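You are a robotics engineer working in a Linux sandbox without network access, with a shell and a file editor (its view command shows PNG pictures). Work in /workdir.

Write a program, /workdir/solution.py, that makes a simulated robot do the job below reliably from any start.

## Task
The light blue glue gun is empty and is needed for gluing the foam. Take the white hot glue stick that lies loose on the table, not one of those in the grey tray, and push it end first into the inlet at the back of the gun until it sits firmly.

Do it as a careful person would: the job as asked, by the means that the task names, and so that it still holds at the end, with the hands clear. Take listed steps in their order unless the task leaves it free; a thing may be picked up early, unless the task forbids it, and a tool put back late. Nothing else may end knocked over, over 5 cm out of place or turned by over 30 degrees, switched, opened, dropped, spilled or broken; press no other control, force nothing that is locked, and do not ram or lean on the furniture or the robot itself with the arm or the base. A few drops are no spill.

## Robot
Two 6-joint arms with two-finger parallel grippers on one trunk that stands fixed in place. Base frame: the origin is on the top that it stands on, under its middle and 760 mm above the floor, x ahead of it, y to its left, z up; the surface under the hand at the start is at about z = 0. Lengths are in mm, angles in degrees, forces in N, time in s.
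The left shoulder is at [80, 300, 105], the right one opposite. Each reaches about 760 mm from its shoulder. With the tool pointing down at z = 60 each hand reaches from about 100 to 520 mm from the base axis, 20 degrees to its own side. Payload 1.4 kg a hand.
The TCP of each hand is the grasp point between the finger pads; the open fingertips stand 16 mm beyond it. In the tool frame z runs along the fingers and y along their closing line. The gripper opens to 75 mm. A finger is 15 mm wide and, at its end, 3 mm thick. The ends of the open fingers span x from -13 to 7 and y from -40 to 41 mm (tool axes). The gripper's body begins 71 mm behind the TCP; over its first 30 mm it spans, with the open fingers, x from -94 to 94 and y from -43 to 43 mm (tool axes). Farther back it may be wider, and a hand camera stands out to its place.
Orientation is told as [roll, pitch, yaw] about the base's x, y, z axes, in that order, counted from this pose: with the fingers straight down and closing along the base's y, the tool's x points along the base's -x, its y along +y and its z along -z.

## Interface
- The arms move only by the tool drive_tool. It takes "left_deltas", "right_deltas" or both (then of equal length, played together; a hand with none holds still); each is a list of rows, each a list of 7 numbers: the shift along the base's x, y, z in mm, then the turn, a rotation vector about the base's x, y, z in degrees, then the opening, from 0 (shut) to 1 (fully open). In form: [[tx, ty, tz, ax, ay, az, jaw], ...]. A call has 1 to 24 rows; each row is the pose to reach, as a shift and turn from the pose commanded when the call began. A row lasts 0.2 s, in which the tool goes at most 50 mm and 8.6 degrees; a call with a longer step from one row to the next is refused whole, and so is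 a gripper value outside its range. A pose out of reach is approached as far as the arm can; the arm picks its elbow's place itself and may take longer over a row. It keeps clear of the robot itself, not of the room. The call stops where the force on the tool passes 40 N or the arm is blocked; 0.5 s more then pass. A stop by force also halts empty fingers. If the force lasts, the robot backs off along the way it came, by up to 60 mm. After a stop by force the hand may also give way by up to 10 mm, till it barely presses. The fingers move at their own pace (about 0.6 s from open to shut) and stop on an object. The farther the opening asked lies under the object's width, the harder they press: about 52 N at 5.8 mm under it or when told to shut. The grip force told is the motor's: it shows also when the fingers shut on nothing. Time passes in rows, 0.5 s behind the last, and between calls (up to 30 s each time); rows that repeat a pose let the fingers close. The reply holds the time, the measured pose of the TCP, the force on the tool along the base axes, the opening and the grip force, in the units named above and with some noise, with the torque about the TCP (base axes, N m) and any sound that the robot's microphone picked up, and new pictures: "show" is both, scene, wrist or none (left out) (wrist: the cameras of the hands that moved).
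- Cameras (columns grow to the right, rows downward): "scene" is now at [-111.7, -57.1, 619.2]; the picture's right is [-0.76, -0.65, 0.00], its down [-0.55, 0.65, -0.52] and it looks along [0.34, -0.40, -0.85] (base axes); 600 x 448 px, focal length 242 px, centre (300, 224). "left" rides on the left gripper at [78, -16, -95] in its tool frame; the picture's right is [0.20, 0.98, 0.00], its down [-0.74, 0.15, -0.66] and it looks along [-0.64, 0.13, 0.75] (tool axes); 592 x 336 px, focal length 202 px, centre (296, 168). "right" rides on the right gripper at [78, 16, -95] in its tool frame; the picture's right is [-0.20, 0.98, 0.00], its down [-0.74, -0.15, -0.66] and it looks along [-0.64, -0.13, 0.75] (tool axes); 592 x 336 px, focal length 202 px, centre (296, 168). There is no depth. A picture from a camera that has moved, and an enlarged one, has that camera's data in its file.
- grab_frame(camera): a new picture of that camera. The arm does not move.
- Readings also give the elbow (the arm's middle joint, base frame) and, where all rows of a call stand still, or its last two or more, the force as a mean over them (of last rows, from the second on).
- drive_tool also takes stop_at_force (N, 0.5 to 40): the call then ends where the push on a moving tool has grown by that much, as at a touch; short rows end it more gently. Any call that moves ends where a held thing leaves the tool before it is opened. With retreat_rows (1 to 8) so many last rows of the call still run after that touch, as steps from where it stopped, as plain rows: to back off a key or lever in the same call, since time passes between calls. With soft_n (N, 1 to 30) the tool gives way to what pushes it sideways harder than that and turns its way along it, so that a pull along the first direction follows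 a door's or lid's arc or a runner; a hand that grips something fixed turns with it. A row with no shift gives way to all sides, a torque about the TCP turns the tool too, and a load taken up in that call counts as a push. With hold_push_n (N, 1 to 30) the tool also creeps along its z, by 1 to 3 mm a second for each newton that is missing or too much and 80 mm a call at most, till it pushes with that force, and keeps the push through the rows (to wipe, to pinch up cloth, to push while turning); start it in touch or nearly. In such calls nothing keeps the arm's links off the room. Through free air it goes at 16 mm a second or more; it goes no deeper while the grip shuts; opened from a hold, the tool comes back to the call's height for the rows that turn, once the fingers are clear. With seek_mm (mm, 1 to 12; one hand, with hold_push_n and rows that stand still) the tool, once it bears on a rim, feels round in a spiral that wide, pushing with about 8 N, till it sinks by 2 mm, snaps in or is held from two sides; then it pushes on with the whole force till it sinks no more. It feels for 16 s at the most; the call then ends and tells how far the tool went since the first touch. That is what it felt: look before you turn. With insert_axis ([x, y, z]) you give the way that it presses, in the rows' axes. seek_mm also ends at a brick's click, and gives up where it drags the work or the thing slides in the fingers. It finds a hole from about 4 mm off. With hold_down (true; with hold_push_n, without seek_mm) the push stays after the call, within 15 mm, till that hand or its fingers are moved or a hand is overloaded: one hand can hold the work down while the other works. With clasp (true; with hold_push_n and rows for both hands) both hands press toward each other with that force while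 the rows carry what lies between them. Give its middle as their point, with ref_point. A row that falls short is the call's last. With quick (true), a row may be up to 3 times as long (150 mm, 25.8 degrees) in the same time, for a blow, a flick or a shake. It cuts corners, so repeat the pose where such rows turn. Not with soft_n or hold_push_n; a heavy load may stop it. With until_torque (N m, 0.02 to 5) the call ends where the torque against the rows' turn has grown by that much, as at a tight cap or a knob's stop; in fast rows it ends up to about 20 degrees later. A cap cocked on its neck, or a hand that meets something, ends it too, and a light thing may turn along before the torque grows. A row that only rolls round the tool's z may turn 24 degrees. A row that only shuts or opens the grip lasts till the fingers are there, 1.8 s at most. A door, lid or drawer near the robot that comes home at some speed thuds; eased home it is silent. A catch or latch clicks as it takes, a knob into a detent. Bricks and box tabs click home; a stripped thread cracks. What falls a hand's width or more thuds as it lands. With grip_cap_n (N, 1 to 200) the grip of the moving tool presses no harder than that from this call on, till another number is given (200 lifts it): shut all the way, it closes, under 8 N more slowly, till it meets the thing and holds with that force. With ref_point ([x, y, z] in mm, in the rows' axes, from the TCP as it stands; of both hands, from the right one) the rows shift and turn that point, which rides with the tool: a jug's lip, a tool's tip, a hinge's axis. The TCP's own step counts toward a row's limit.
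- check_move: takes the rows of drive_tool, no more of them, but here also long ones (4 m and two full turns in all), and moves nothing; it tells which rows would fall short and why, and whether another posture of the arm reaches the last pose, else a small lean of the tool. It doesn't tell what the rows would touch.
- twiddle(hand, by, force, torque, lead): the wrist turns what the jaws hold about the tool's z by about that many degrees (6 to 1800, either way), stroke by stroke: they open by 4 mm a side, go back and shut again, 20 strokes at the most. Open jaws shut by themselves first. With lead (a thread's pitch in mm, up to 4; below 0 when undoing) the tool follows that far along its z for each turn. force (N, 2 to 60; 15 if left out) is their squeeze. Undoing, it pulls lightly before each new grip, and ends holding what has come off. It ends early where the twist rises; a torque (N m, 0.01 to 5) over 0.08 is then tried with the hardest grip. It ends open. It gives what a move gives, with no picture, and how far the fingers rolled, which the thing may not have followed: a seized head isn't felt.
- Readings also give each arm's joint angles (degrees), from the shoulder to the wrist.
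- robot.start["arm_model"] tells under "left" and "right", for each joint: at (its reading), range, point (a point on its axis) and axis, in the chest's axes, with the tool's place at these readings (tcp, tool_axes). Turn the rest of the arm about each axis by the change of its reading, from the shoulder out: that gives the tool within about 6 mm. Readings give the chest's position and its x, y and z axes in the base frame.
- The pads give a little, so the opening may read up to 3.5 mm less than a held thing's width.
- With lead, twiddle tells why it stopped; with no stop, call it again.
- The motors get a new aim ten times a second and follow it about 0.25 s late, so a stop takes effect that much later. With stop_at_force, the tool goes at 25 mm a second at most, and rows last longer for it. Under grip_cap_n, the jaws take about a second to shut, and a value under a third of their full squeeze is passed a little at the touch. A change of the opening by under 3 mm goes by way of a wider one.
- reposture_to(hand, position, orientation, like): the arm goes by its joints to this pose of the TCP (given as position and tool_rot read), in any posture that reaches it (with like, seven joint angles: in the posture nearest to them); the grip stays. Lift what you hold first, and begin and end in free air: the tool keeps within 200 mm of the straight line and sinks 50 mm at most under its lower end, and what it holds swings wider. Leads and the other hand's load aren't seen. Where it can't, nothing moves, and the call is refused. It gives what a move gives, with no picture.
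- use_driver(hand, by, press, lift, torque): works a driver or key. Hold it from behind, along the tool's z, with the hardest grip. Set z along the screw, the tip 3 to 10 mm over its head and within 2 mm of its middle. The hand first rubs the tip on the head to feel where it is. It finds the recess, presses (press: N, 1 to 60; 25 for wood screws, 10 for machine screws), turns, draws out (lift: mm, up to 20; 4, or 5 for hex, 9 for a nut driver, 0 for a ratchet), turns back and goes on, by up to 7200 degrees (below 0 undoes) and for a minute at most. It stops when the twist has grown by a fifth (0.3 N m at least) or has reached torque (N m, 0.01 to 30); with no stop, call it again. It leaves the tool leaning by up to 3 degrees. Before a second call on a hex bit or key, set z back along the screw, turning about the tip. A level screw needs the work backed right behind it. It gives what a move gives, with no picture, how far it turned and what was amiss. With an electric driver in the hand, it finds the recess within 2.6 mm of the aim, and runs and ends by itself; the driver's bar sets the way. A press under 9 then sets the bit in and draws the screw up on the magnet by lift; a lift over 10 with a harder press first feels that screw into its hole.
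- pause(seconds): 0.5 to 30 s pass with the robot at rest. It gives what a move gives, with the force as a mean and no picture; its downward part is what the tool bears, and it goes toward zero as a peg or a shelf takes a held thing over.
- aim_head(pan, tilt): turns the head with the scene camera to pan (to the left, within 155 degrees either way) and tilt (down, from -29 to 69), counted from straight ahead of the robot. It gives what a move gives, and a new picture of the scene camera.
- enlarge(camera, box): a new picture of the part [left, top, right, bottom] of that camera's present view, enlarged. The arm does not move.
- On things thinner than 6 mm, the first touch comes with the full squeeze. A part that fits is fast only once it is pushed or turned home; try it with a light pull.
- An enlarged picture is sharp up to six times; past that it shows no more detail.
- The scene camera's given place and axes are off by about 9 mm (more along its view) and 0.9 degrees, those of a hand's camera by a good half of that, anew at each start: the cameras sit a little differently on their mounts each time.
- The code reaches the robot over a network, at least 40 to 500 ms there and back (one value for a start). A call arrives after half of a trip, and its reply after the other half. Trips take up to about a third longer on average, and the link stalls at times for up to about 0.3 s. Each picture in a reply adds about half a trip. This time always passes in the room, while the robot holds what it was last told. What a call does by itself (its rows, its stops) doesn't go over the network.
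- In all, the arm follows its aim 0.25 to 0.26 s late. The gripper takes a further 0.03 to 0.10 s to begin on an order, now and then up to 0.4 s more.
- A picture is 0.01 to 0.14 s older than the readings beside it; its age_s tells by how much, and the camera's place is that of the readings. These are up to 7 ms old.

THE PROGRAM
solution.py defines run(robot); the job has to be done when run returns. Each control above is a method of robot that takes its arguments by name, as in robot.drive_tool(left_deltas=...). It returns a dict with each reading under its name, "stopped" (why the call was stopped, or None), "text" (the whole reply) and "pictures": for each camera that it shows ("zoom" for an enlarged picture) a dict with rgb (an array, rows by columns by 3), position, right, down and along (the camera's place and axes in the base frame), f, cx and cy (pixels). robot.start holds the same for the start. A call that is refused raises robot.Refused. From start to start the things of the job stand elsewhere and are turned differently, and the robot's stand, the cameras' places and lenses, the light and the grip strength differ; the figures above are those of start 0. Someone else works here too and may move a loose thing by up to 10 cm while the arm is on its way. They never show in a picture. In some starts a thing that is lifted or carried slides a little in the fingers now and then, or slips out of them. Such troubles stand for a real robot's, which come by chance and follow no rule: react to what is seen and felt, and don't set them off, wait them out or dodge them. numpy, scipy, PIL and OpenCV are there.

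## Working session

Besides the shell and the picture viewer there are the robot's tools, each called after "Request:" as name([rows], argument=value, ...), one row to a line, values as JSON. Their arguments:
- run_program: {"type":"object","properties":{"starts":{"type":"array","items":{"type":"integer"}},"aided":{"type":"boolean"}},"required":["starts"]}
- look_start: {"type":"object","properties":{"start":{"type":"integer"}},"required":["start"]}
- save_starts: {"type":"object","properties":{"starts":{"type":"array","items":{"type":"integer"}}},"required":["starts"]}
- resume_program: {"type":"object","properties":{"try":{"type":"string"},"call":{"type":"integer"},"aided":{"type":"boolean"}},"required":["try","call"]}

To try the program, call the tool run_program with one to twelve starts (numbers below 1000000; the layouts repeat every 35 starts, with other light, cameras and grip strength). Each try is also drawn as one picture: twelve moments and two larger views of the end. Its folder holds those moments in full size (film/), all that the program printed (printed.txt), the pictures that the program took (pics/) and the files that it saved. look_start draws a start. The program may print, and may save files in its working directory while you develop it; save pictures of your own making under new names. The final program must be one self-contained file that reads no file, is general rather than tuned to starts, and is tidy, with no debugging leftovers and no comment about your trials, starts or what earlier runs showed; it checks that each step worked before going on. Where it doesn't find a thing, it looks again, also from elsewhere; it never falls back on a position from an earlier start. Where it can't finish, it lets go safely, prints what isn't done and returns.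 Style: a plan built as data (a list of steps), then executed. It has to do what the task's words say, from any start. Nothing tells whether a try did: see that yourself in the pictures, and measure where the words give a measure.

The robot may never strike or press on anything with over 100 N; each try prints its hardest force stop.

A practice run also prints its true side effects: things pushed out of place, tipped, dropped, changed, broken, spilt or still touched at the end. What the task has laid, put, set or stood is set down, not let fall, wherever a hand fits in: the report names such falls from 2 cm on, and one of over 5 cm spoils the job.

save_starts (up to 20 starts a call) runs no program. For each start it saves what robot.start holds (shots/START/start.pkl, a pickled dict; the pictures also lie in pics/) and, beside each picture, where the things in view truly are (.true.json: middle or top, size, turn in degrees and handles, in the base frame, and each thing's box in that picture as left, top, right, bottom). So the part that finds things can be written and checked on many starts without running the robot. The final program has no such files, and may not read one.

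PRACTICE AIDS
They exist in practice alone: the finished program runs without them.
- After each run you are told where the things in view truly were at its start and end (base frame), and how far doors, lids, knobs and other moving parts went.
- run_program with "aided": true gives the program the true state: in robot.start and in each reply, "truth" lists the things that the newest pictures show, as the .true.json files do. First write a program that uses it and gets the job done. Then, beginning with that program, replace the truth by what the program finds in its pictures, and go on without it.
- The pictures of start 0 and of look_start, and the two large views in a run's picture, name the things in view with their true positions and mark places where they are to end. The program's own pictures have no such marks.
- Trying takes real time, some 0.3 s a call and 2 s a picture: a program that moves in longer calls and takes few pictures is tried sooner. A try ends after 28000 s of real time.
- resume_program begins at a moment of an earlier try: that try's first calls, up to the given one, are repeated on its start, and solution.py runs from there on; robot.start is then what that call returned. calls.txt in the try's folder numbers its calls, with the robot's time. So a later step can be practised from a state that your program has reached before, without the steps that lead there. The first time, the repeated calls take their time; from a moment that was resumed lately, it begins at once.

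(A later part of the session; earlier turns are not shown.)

```bash
cd /workdir && ls && wc -l kin.py vis.py gunfit.py fine.py plan.py main.py dev.py
```

```text
b.sh
ba.py
cat.sh
chk.py
chk2.py
data
dev.py
dv.py
ed.py
ex1.py
ex2.py
ex3.py
ex4.py
ex5.py
ex6.py
ex7.py
ex8.py
fine.py
fine_v1.py
gm.py
gunfit.py
kin.py
kin_old.py
lib0.py
lib1.py
main.py
main_v1.py
mont.py
my
ov.py
pics
plan.py
plan_v1.py
runs
sheet.py
shots
sm.py
solution.py
start0
survey.py
t.py
vis.py
x1.py
   97 kin.py
   76 vis.py
  119 gunfit.py
  232 fine.py
  247 plan.py
  662 main.py
   84 dev.py
 1517 total
```

```bash
cd /workdir && cat main.py | head -520
```

```text
from plan import *
# ---------------------------------------------------------------- the robot
OPEN, PICK_GAP, HOLD_GAP, PUSH_GAP = 75.0, 22.0, 55.0, 30.0
GUN_MIDDLE = np.array([25, 0, -12.0])
GUN_CORNERS = np.array([(0, 0, 0), (40, 0, 22), (100, 0, 0), (7, 0, -95.0)])
PUSH_TRAVEL, PUSH_FORCE, MOST_FORCE = 36.0, 23.0, 33.0
HEAD_AIMS = [(-23, 55), (-55, 62), (20, 58)]
LOOKOUTS = [np.array([swing, -10, 85, 70, 0, 0.0]) for swing in (40, 0, -30)]
IN_HAND, IN_GUN = ('held', 'askew'), ('started', 'unchecked', 'seated')  # states of the stick, besides 'lying'
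SEARCH = [(0, 0), (0, 0), (0, 0.8), (0, -0.8), (0.8, 0), (-0.8, 0)]  # aims at the inlet, try by try
TABLE_PARTS = np.array([(290, -190, 0), (290, 200, 0)], float)


class Setback(Exception):
    """A step did not work: the hands withdraw and the plan is taken up again."""


def paced(poses, step):
    """Poses along a path, from its first pose on, no more than one row apart."""
    positions, turns = np.array([p[0] for p in poses]), Rot.from_matrix([p[1] for p in poses])
    effort = np.maximum(np.linalg.norm(np.diff(positions, axis=0), axis=1) / step,
                        np.degrees((turns[1:] * turns[:-1].inv()).magnitude()) / 6.5)
    marks = np.append(0, np.cumsum(effort + 1e-6))
    at = np.linspace(0, marks[-1], int(marks[-1]) + 2)
    return list(zip(np.stack([np.interp(at, marks, p) for p in positions.T], 1), Slerp(marks, turns)(at).as_matrix()))


class Arm:
    """One arm. Its poses are the readings plus the drift and skew that its camera has shown."""

    def __init__(self, job, side):
        self.job, self.side = job, side
        self.drift, self.skew = np.zeros(3), np.eye(3)
        self.jaw = OPEN
        self.stick = None  # tip and way of the held stick, in the tool frame
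        self.way_out = None  # the pose to go straight back to from close work
        self.lens = posed_in(self.read(), job.reading['pictures'][side])
        self.mount = np.zeros(3)

    def told(self, name):
        return np.array(self.job.reading[f'{self.side}_{name}'], float)

    def read(self):
        axes = Rot.from_euler('xyz', self.told('tool_rot'), degrees=True).as_matrix()
        return self.told('position'), axes @ np.diag([-1.0, 1.0, -1.0])

    def pose(self):
        position, axes = self.read()
        return position + self.drift, self.skew @ axes

    def as_read(self, pose):
        return pose[0] - self.drift, self.skew.T @ pose[1]

    def gap(self):
        return float(self.told('finger_gap'))

    def load(self):
        return NOTHING if self.stick is None else stick_balls(*self.stick)

    def balls(self):
        return arm_balls(self.side, inverse(self.side, *self.pose())[0], self.gap(), self.load())

    def eye(self):
        return place(self.pose(), CAMERA_AT[self.side])

    def posed(self, pic):
        """A picture of this hand's camera, placed as well as is known."""
        pic = posed_in(self.read(), pic)
        return posed_by(self.pose(), {**pic, 'position': pic['position'] + self.mount})

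    def correct(self, seen, real):
        """Takes up the error that makes this hand's camera see a pose other than the real one."""
        position = place(real, within(seen, self.pose()[0]))
        self.drift, self.skew = position - self.read()[0], real[1] @ seen[1].T @ self.skew

    def follow(self, poses, step=35, **options):
        """Drives through poses, given as readings; tells whether it got through with no stop."""
        path = paced([self.read(), *poses], step)
        for k in range(0, len(path) - 1, 22):
            (origin, axes), part = path[k], path[k + 1:k + 23]
            rows = [[*map(float, (*(p - origin), *turn_between(axes, a))), self.jaw / OPEN] for p, a in part]
            if self.job.call('drive_tool', **{self.side + '_deltas': rows + rows[-1:]}, **options)['stopped']:
                return False
            if np.linalg.norm(self.read()[0] - part[-1][0]) > 40:
                return False
        return True

    def move(self, pose, step=35, **options):
        return self.follow([self.as_read(pose)], step, **options)

    def reach(self, pose, step=20, within_mm=1.5, tries=3):
        """Goes straight to a pose, and again while the readings fall short of it."""
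        for _ in range(tries):
            if not self.move(pose, step):
                raise Setback(f'the {self.side} hand met something')
            if np.linalg.norm(self.pose()[0] - pose[0]) < within_mm:
                return
        if np.linalg.norm(self.pose()[0] - pose[0]) > 10:
            raise Setback(f'the {self.side} hand fell short')

    def swing(self, goal):
        """Goes to joint angles by a way that is clear of the gun and the other arm."""
        for _ in range(3):
            start = inverse(self.side, *self.read())[0]
            if np.abs(start - goal).max() < 3:
                return
            path = find_way(self.side, start, goal, max(self.gap(), self.jaw), self.job.things(self.side), self.load())
            if path is None:
                break
            self.follow(zip(*forward(self.side, path)[:2]))
            if self.job.reading['stopped']:
                break
        if np.abs(inverse(self.side, *self.read())[0] - goal).max() > 8:
            raise Setback(f'the {self.side} arm found no free way')

    def travel(self, pose):
        self.swing(np.clip(inverse(self.side, *self.as_read(pose))[0], LOWEST + 1, HIGHEST - 1))
        self.reach(pose, within_mm=3, tries=2)

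    def grip(self, jaw, shift=(0, 0, 0), **options):
        self.jaw = jaw
        rows = [[*map(float, shift), 0, 0, 0, jaw / OPEN]] * 4
        self.job.call('drive_tool', **{self.side + '_deltas': rows}, **options)
        return self.gap()

    def withdraw(self):
        """Backs out of close work, letting go of all but a carried stick."""
        if self.way_out is not None:
            if self.stick is None and self.jaw < PICK_GAP:
                self.grip(self.gap() + 22)
            self.move(self.way_out, step=15)
            self.way_out = None

    def park(self):
        self.withdraw()
        self.swing(PARKED)
        self.drift, self.skew = np.zeros(3), np.eye(3)


class Job:
    """The robot and what is known of gun and stick."""

    def __init__(self, robot):
        self.robot, self.reading = robot, robot.start
        self.head = robot.start['pictures']['scene']
        self.arms = {side: Arm(self, side) for side in BASE}
        self.gun = None
        self.stick_is = 'lying'
        self.ends = self.table = None  # the lying stick, and a picture of the table about it
        self.pinch = None  # the readings with which the stick was picked up
        self.feeder = self.holder = self.pusher = None
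        self.views, self.poor_eyes, self.tried = [], [], []
        self.depth, self.feeds, self.pushes = 0.0, 0, 0

    def call(self, control, **arguments):
        reply = getattr(self.robot, control)(**arguments)
        if 'left_position' in reply:
            self.reading = reply
        return reply

    def things(self, side):
        """Spheres for all that this arm has to keep clear of."""
        found = [self.arms[OTHER[side]].balls()]
        if self.gun is not None:
            found.append(balls_at(self.gun, np.vstack([GUN_BODY, GUN_PARTS])))
        if self.stick_is in IN_GUN:
            found.append(balls_at(self.gun, stick_balls(self.depth * X, X)))
        return np.vstack(found)

    def look(self, camera, point, radius):
        """An enlarged picture of what lies about a point."""
        arm = self.arms.get(camera)
        whole = arm.posed(posed_by(arm.read(), arm.lens)) if arm else self.head
        size = np.array(whole['rgb'].shape[1::-1])
        half = size * min(0.5, radius * scale_at(whole, point) / size[1])
        centre = np.clip(project(whole, point), half, size - half)
        box = [int(v) for v in (*(centre - half), *(centre + half))]
        pic = self.call('enlarge', camera=camera, box=box)['pictures']['zoom']
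        return arm.posed(pic) if arm else pic

    def lookouts(self):
        """Whole pictures of the table from one place after another: (camera, picture)."""
        for pan, tilt in HEAD_AIMS:
            self.head = self.call('aim_head', pan=pan, tilt=tilt)['pictures']['scene']
            yield 'scene', self.head
        for side, arm in self.arms.items():
            for q in LOOKOUTS:
                arm.swing(q * [-np.sign(BASE[side][1]), 1, 1, 1, 1, 1])
                yield side, arm.posed(self.call('grab_frame', camera=side)['pictures'][side])
            arm.park()

    def sight_gun(self, camera, reach, still=False):
        """A picture of the gun, posed in the gun's own frame; None if the gun is not made out.

        What a camera sees that has stood still sets the gun's place; what a moved hand sees sets that arm's error."""
        pic = self.look(camera, place(self.gun, GUN_MIDDLE), 80 + 0.7 * reach)
        share, seen = refine_gun(pic, self.gun, reach)
        if share < 0.55:
            return None
        if camera in self.arms and not still:
            self.arms[camera].correct(seen, self.gun)
        else:
            self.gun = standing(on_plane(pic, project(pic, seen[0]), INLET_HEIGHT), heading_of(seen[1][:, 0]))
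        return posed_in(seen, pic)

    def backdrop(self, eyes, points):
        """How much of what lies behind the points, as seen from each eye, is not bare wood."""
        way = points - eyes[:, None]
        behind = points - way * points[:, 2:] / np.minimum(way[..., 2:], -1)
        return np.maximum(clutter(self.head, behind)[0], ~inside(self.head, project(self.head, behind))).mean(-1)

    def viewpoints(self, arm, points):
        """Poses for this hand to look at points from; those near a view that has failed cost more."""
        views = viewpoints(arm.side, arm.lens, points, max(arm.jaw, 8), arm.load())
        if not len(views.cost):
            raise Setback(f'the {arm.side} hand cannot look there')
        return views._replace(cost=views.cost + self.failed_from(views.eyes))

    def failed_from(self, eyes):
        return sum(3 * short_of(np.linalg.norm(eyes - eye, axis=-1) + 20, 150) for eye in self.poor_eyes)

    def face(self, arm, points, wish):
        """Shows points to a hand's camera; wish(viewpoints) adds the caller's cost."""
        views = self.viewpoints(arm, points)
        best = np.argmin(views.cost + obstructed(views, points, self.things(arm.side)) + wish(views))
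        arm.travel((views.position[best], views.axes[best]))

    def face_work(self, arm, points, work, wish=lambda eyes: 0):
        """Shows points to a hand from a posture like that of its work, where the arm's error is much the same."""
        wanted = inverse(arm.side, *work)[0]
        self.face(arm, points, lambda views: wish(views.eyes) + views.eyes[:, 2] / 800
                  + (((views.q - wanted) / [50, 50, 50, 70, 80, 140]) ** 2).sum(-1))

    def take_bearings(self, arm, work):
        self.face_work(arm, place(self.gun, GUN_CORNERS), work, lambda eyes: 0.5 - 0.5 * self.sideways(eyes))
        if self.sight_gun(arm.side, 45) is None:
            raise self.not_seen(arm.side, 'the gun is not where it was')

    def sideways(self, eyes):
        """How much of the gun's side is seen from there, from 0 to 1; the side shows its pose best."""
        return np.minimum(1, np.abs(unit(within(self.gun, eyes) - GUN_MIDDLE)[..., 1]) / 0.6)

    def not_seen(self, camera, why):
        self.poor_eyes.append(self.arms[camera].eye() if camera in self.arms else self.head['position'])
        return Setback(why)


# ---------------------------------------------------------------- the steps
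def clear_view(job):
    for arm in sorted(job.arms.values(), key=lambda arm: arm.gap()):
        arm.withdraw()
    upper, lower = sorted(job.arms.values(), key=lambda arm: -arm.pose()[0][2])
    with suppress(Setback):  # the other arm may be in its way
        upper.park()
    lower.park()
    upper.park()


def check_cameras(job):
    """Finds how each hand's camera sits on its mount, from the open fingertips against two backgrounds."""
    for side, arm in job.arms.items():
        if not arm.mount.any() and arm.gap() > OPEN - 2:
            rgb = np.maximum(arm.lens['rgb'], job.call('grab_frame', camera=side)['pictures'][side]['rgb'])
            score, eye = camera_by_fingers({**arm.lens, 'rgb': rgb}, arm.gap())
            if score > 0.45:
                arm.mount = eye - arm.lens['position']


def find_gun(job):
    for camera, whole in job.lookouts():
        for near in gun_places(whole)[:4]:
            score, gun = fit_standing_gun(job.look(camera, near, 130), near)
            if score > 0.78:
                job.gun = gun
                if job.sight_gun(camera, 12) is not None:
                    return
    raise Setback('the glue gun was not found')


def find_stick(job):
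    for camera, whole in job.lookouts():
        for part in sorted(TABLE_PARTS, key=lambda part: np.linalg.norm(part - job.gun[0])):
            if not inside(whole, project(whole, part)):
                continue
            table = job.look(camera, part, 300)
            for _, middle, heading in stick_candidates(table, part, 330):
                ends = middle + np.outer([-0.5, 0.5], STICK_LEN * flat(heading))
                score, ends = loose_stick_score(job.look(camera, middle, 90), ends, 10)
                if score > 0.7:
                    job.ends, job.table = ends, table
                    return
    raise Setback('no loose glue stick was found')


def seen_part(pic, a, b, balls):
    """The longest stretch of the line from a to b that is in the picture and not behind the spheres."""
    points = np.linspace(a, b, 25)
    labels, count = ndi.label(inside(pic, project(pic, points), 6) & (view_past(balls, pic['position'], points) > -2))
    stretch = points[labels == 1 + np.bincount(labels, minlength=2)[1:].argmax()] if count else points[:1]
    return (stretch[0], stretch[-1]) if np.linalg.norm(stretch[-1] - stretch[0]) > 12 else None


def centre_on_stick(job, arm, ends, reach, lean):
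    """Takes up the arm's error by what its camera sees of the lying stick."""
    pic, fingers = job.look(arm.side, ends.mean(0), 60 + reach), arm.balls()[:FINGER_BALLS]
    part = seen_part(pic, *np.linspace(*ends, 13)[[1, -2]], fingers)
    score, line, _ = stick_sides(pic, *part, reach, lean) if part else (0, None, None)
    if score < 0.5:
        raise job.not_seen(arm.side, 'the stick is not where it was')
    seen, real = lying_frame(*on_plane(pic, project(pic, line), STICK_R)), lying_frame(*part)
    ends = place(seen, within(real, ends))
    score, beyond = max((score, sign * beyond) for sign, end in ((1, 0), (-1, 1))
                        for score, beyond in [stick_end(pic, ends[1 - end], ends[end], reach, reach)]
                        if view_past(fingers, pic['position'], ends)[end] > 3 or end == 0)
    arm.correct(shifted(seen, beyond * (score > 0.6) * X), real)


def touch_table(arm, pose):
    """Lowers the hand till it is stopped, and on till it no longer follows: friction alone can stop it early."""
    arm.move((pose[0] - 22 * Z, pose[1]), step=5, stop_at_force=6)
    for _ in range(8):
        position, axes = arm.pose()
        arm.move((position - 4 * Z, axes), step=4)
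        if arm.pose()[0][2] > position[2] - 1.5 and position[2] < pose[0][2] + 16:
            return


def pick_up(job):
    _, side, k, slant, out, roll = choose_pick(job.ends, job.gun, job.head['position'], job.table, job.tried)
    arm, ends = job.arms[side], job.ends[[k, 1 - k]]
    position, axes = picking_pose(*ends, slant, out, roll)
    job.tried.append((side, (position, axes)))
    arm.jaw = PICK_GAP
    job.face_work(arm, ends, (position, axes))
    centre_on_stick(job, arm, ends, 32, 10)
    arm.travel((position + 55 * Z, axes))
    arm.way_out = position + 55 * Z, axes
    centre_on_stick(job, arm, ends, 14, 6)
    arm.reach((position + 24 * Z, axes))
    centre_on_stick(job, arm, ends, 8, 4)
    arm.reach((position + 20 * Z, axes), within_mm=1)
    touch_table(arm, (position, axes))
    job.pinch = arm.read()
    arm.grip(0, -(2 + 12 * abs(np.sin(np.radians(roll)))) * Z)
    way = (ends[0] - ends[1]) @ arm.pose()[1] * [1, 0, 1]
    arm.stick = PICK_POINT + out * unit(way), unit(way)
    job.feeder, job.stick_is, job.feeds, job.poor_eyes = arm, 'held', 0, []
    arm.withdraw()
    check_grip(job)


def check_grip(job):
    if not 3.2 < job.feeder.gap() < 8:
        job.stick_is, job.feeder.stick = 'lying', None
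        job.feeder.grip(PICK_GAP)
        raise Setback('the stick is not in the fingers')


def choose_feeding(job):
    """The feeding hand's roll about the gun's axis, and two views of the inlet from well apart.

    The first view is the head's or, like the second, one of the other hand."""
    arm, helper, head = job.feeder, job.arms[OTHER[job.feeder.side]], job.head['position']
    points = place(job.gun, np.vstack([np.outer([-50, -35, -20, -8], X), GUN_CORNERS]))
    views = job.viewpoints(helper, points)
    eyes = np.vstack([head, views.eyes])
    along, angle = unit(points[2] - eyes) @ job.gun[1][:, 0], np.radians(angle_about_bore(job.gun, eyes))
    cost = np.append(job.failed_from(head) - 0.3, views.cost) + job.backdrop(eyes, points[:4])
    cost += 0.6 * along ** 2 / (1.05 - along ** 2) + 3 * np.minimum(along, 0) ** 2
    hides_head = 3 * short_of(view_past(views.balls, head, points[1:7]).min(-1) + 10, 40)
    feeding, best = rate_feeding(arm.side, job.gun, *arm.stick, head, job.tried), []
    for k in np.nonzero(feeding < feeding.min() + 1)[0]:
        balls = arm_balls(arm.side, inverse(arm.side, *along_bore(job.gun, *arm.stick, FEED_ROLLS[k], -8))[0], 8)
        things = np.vstack([balls, balls_at(job.gun, np.vstack([GUN_BODY, GUN_PARTS]))])
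        each = cost + np.append(hidden(balls, head, points), obstructed(views, points, things))
        second = 1 + np.argsort(each[1:])[:300]
        first = np.append(0, second)
        pair = each[first, None] + each[second] + 1 / (np.sin(angle[first, None] - angle[second]) ** 2 + 0.05)
        pair[0] += hides_head[second - 1]
        i, j = np.unravel_index(pair.argmin(), pair.shape)
        best.append((pair[i, j] + 1.5 * feeding[k], FEED_ROLLS[k], first[i], second[j]))
    _, roll, *chosen = min(best)
    return roll, [(helper.side, (views.position[k - 1], views.axes[k - 1])) if k else ('scene', None) for k in chosen]


def inlet_pictures(job):
    """Pictures from the chosen views, posed in the gun's frame; the other hand is left in the last of them."""
    pics = []
    for camera, pose in job.views:
        away = pose is not None and np.linalg.norm(job.arms[camera].eye() - place(pose, CAMERA_AT[camera])) > 45
        if away:
            job.arms[camera].travel(pose)
        pics.append(job.sight_gun(camera, 45 if away else 15))
        if pics[-1] is None:
            raise job.not_seen(camera, 'the gun is not where it was')
    return pics


def held_line(job):
    """Tip and way of the held stick in the gun's frame, by the arm's readings."""
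    tip, way = job.feeder.stick
    pose = job.feeder.pose()
    return within(job.gun, place(pose, tip)), pose[1] @ way @ job.gun[1]


def sight_stick(job, reach, lean):
    """Measures the held stick against the gun and notes how it lies in the hand."""
    check_grip(job)
    arm, pics = job.feeder, inlet_pictures(job)
    tip, way = held_line(job)
    out = np.linalg.norm(arm.stick[0] - PICK_POINT)
    line = np.array([tip - max(3 + reach / 2, tip[0] + 5) * way, tip - (out - 14) * way])
    fingers = balls_at((within(job.gun, arm.pose()[0]), job.gun[1].T @ arm.pose()[1]), hand_balls(arm.side, 6))
    sightings = []
    for pic in pics:
        part = seen_part(pic, *line, fingers)
        score, ends, width = stick_sides(pic, *part, reach, lean) if part else (0, None, 0)
        if score < 0.45 or abs(width - 2 * STICK_R) > 1.6:
            job.poor_eyes.append(place(job.gun, pic['position']))
            raise Setback('the stick was not seen at the inlet')
        sightings.append((pic['position'], ends))
    tip, way = crossing(sightings, tip, way, reach, lean / 2)
    if tip[0] < -9:
        score, beyond = max(stick_end(pic, tip - 30 * way, tip, reach + 4, min(reach + 4, -tip[0] - 7)) for pic in pics)
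        tip = tip + way * beyond * (score > 0.45)
    pose = arm.pose()
    arm.stick = within(pose, place(job.gun, tip)), job.gun[1] @ way @ pose[1]
    return tip, way


def aimed(job, x):
    """The feeding hand's pose that puts the stick on the gun's axis with its tip at x."""
    tip, way = job.feeder.stick
    axes = job.feeder.pose()[1]
    axes = turn_onto(axes @ way, job.gun[1][:, 0]) @ axes
    return place(job.gun, x * X) - axes @ tip, axes


def bring_stick(job):
    check_grip(job)
    arm, job.feeds = job.feeder, job.feeds + 1
    if job.feeds > 3:
        job.stick_is = 'askew'
        raise Setback('it has to be taken anew')
    roll, job.views = choose_feeding(job)
    far = along_bore(job.gun, *arm.stick, roll, -STANDOFF)
    job.tried.append((arm.side, far))
    job.take_bearings(arm, far)
    check_grip(job)
    arm.travel(far)
    arm.way_out = far


def line_up(job):
    for x, reach, lean in ((-22, 18, 12), (-14, 8, 8), (-8, 5, 4)):
        sight_stick(job, reach, lean)
        job.feeder.reach(aimed(job, x), step=8, within_mm=1)


def creep(job, aim, goal, step):
    """Feeds the stick along the axis, at an aim across it, till its tip is at goal or it is held up: (x, lag).

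    The other hand's camera watches the gun, which slides away if the stick meets the rim."""
    arm, lag, waited = job.feeder, 0.0, 0
    tip = held_line(job)[0]
    for _ in range(40):
        waited = waited + 1 if -2.5 < tip[0] < 4 and np.hypot(*(tip[1:] - aim)) > 0.5 and waited < 3 else 0
        wanted = tip[0] + (0.2 if waited else min(step, goal + 1 - tip[0]))
        position, axes = arm.pose()
        if not arm.move((position + job.gun[1] @ ([wanted, *aim] - tip), axes), step=3):
            raise Setback('the feeding hand was stopped')
        if wanted > 1 and not waited:
            job.sight_gun(OTHER[arm.side], 0, still=True)
        tip = held_line(job)[0]
        lag = max(0.0, lag + wanted - tip[0]) * (wanted > -1)
        if tip[0] > goal or lag > 2 + step:
            break
    return tip[0], lag


def feed_in(job):
    arm = job.feeder
    for aim in SEARCH:
        sight_stick(job, 4, 3)
        x, lag = creep(job, aim, 9, 1.5)
        if x > 7.5:
            break
        for _ in range(4):
            if held_line(job)[0][0] > -7:
                arm.move(aimed(job, -9), step=4)
    else:
        job.poor_eyes.append(job.arms[OTHER[arm.side]].eye())
        raise Setback('the stick did not enter the inlet')
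    job.depth, lag = creep(job, held_line(job)[0][1:], FREE_DEPTH - 2, 4)
    if job.depth < 18:
        raise Setback('the stick jammed in the inlet')
    job.stick_is, arm.stick = 'started', None
    arm.way_out = shifted(arm.pose(), -45 * Z)
    arm.grip(PICK_GAP, -lag * job.gun[1][:, 0])
    arm.withdraw()


def take_hold(job):
    """One hand pinches the gun's barrel, the other the stick."""
    _, side, hold, push = choose_team(job.gun, job.depth, job.tried)
    holder, pusher = job.holder, job.pusher = job.arms[side], job.arms[OTHER[side]]
    job.tried += [(holder.side, hold), (pusher.side, push)]
    holder.jaw, pusher.jaw = HOLD_GAP, PUSH_GAP
    job.take_bearings(holder, hold)
    holder.travel(shifted(hold, -60 * Z))
    holder.way_out = holder.pose()
    job.sight_gun(side, 15)
    holder.reach(shifted(hold, -30 * Z))
    holder.reach(hold, step=10)
    if not 22 < holder.grip(0) < 30:
        raise Setback('the gun is not in the fingers')
    job.take_bearings(pusher, push)
    pusher.travel(shifted(push, -45 * Z))
    pusher.way_out = pusher.pose()
    pusher.reach(shifted(push, -25 * Z))
```

```bash
cd /workdir && sed -n 520,700p main.py
```

```text
    pusher.reach(shifted(push, -25 * Z))
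    pusher.reach(push, step=10)
    if not 3.2 < pusher.grip(0) < 8:
        job.stick_is = 'unchecked'
        raise Setback('the stick is not in the fingers')


def push_home(job):
    """Pushes along the gun's axis, holding the hand's line and turn against the load, then eases off.

    The force counts from the first millimetres on, which take up the joints' friction."""
    arm, axis = job.pusher, job.gun[1][:, 0]
    start, held = arm.pose(), job.holder.pose()[0]
    shift, twist, friction = np.zeros(3), np.eye(3), None
    for _ in range(25):
        position, axes = arm.pose()
        origin, force = start[0] + job.holder.pose()[0] - held, -arm.told('wrist_force')
        gone = (position - origin) @ axis
        friction = force @ axis if friction is None and gone > 2 else friction
        left = min(MOST_FORCE - np.linalg.norm(force), PUSH_FORCE + 4 * job.pushes - force @ axis + (friction or 0))
        if left < 0 or gone > PUSH_TRAVEL:
            break
        wanted = origin + (gone + np.clip(2 + left / 3, 3, 6)) * axis
        if not arm.move((wanted, start[1]), step=3):
            shift, twist = np.zeros(3), np.eye(3)
            break
        shift, twist = shift + wanted - position, start[1] @ axes.T @ twist
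    position, axes = arm.pose()
    if shift.any():
        arm.move((position - shift + (SEATED_DEPTH - job.depth) * 0.7 * axis, twist.T @ axes), step=8)
    for _ in range(6):
        if -arm.told('wrist_force') @ axis > 6:
            arm.move((arm.pose()[0] - 6 * axis, arm.pose()[1]), step=6)
    arm.way_out = shifted(arm.pose(), -45 * Z)
    job.stick_is, job.pushes = 'unchecked', job.pushes + 1


def measure_depth(pic):
    """Whether a picture posed in the gun's frame shows the stick in the inlet, and how deep; None where it can't tell."""
    score, line, _ = stick_sides(pic, -12 * X, -50 * X, 3, 6)
    if score < 0.55 or abs(unit(pic['position'] + 50 * X) @ X) > 0.72:
        return score >= 0.55, None
    tail, beyond = stick_end(pic, line[0], line[1] + 16 * unit(line[1] - line[0]), 14, 16)
    return True, STICK_LEN - 66 - beyond if tail > 0.42 else None


def side_views(job):
    """Pictures of gun and stick from one place after another: the head's, then those of the hands."""
    yield job.sight_gun('scene', 25)
    points = place(job.gun, np.vstack([np.outer([-70, -58, -40], X), GUN_CORNERS]))

    def wish(views):
        along = unit(points[1] - views.eyes) @ job.gun[1][:, 0]
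        return 6 * along ** 2 - 3 * job.sideways(views.eyes) + 3 * job.backdrop(views.eyes, points[:3])

    for arm in 2 * list(job.arms.values()):
        job.face(arm, points, wish)
        pic = job.sight_gun(arm.side, 45)
        job.poor_eyes.append(arm.eye())
        arm.park()
        yield pic


def check_depth(job):
    """The stick is seated if it is seen at its full depth, or if harder pushes bring it no deeper."""
    found, job.poor_eyes = [], []
    for pic in side_views(job):
        found += [] if pic is None else [measure_depth(pic)]
        if found and found[-1][1] is not None:
            break
    if not found:
        raise Setback('the gun is not where it was')
    if not any(seen for seen, _ in found):
        job.stick_is, job.pushes = 'lying', 0
        raise Setback('the stick is not in the gun')
    depth = found[-1][1]
    job.depth = SEATED_DEPTH - 4 if depth is None else depth
    if not job.pushes or job.depth < SEATED_DEPTH - (1.5, 4, 6)[min(job.pushes, 3) - 1]:
        job.stick_is = 'started'
        raise Setback('it is not seen at its full depth')
    job.stick_is = 'seated'


def put_back(job):
    """Lays the held stick down where it was taken from."""
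    check_grip(job)
    arm, (position, axes) = job.feeder, job.pinch
    arm.travel((position + 55 * Z, axes))
    touch_table(arm, (position - 8 * Z, axes))
    arm.stick, arm.way_out, job.stick_is = None, (position + 55 * Z, axes), 'lying'
    arm.park()


# ---------------------------------------------------------------- the plan
Step = namedtuple('Step', 'name act when')  # when: the states of the stick that call for the step
UNDONE = ('lying', 'held', 'askew', 'started', 'unchecked')
PLAN = [
    Step('clear the view', clear_view, UNDONE),
    Step('lay the stick down', put_back, ('askew',)),
    Step('check the hand cameras', check_cameras, ('lying',)),
    Step('find the glue gun', find_gun, UNDONE),
    Step('check the stick in the gun', check_depth, ('unchecked',)),
    Step('find the loose stick', find_stick, ('lying',)),
    Step('pick the stick up', pick_up, ('lying',)),
    Step('bring the stick behind the inlet', bring_stick, ('held',)),
    Step('line it up with the inlet', line_up, ('held',)),
    Step('feed it in', feed_in, ('held',)),
    Step('let go of it', clear_view, ('started',)),
    Step('take hold of gun and stick', take_hold, ('started',)),
    Step('push the stick home', push_home, ('started',)),
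    Step('let go of both', clear_view, ('unchecked',)),
    Step('check that it sits firmly', check_depth, ('unchecked',)),
]
FINISH = [
    Step('clear the hands', clear_view, UNDONE),
    Step('lay the stick down', put_back, IN_HAND),
]
ROUNDS = 8


def execute(job, steps):
    """Runs the steps that the stick's state calls for, up to the first that fails."""
    for step in steps:
        try:
            if job.stick_is in step.when:
                step.act(job)
        except (Setback, job.robot.Refused) as trouble:
            print(f'Could not {step.name}: {trouble}.')
            return


def run(robot):
    job = Job(robot)
    for _ in range(ROUNDS):
        execute(job, PLAN)
    for step in FINISH:
        execute(job, [step])
    if job.stick_is == 'seated':
        print('Done: the stick sits firmly in the gun.')
    elif job.stick_is in IN_GUN:
        print('Not done: the stick is in the inlet, but it was not seen pushed home.')
    else:
        print('Not done: the stick is not in the gun.')
```

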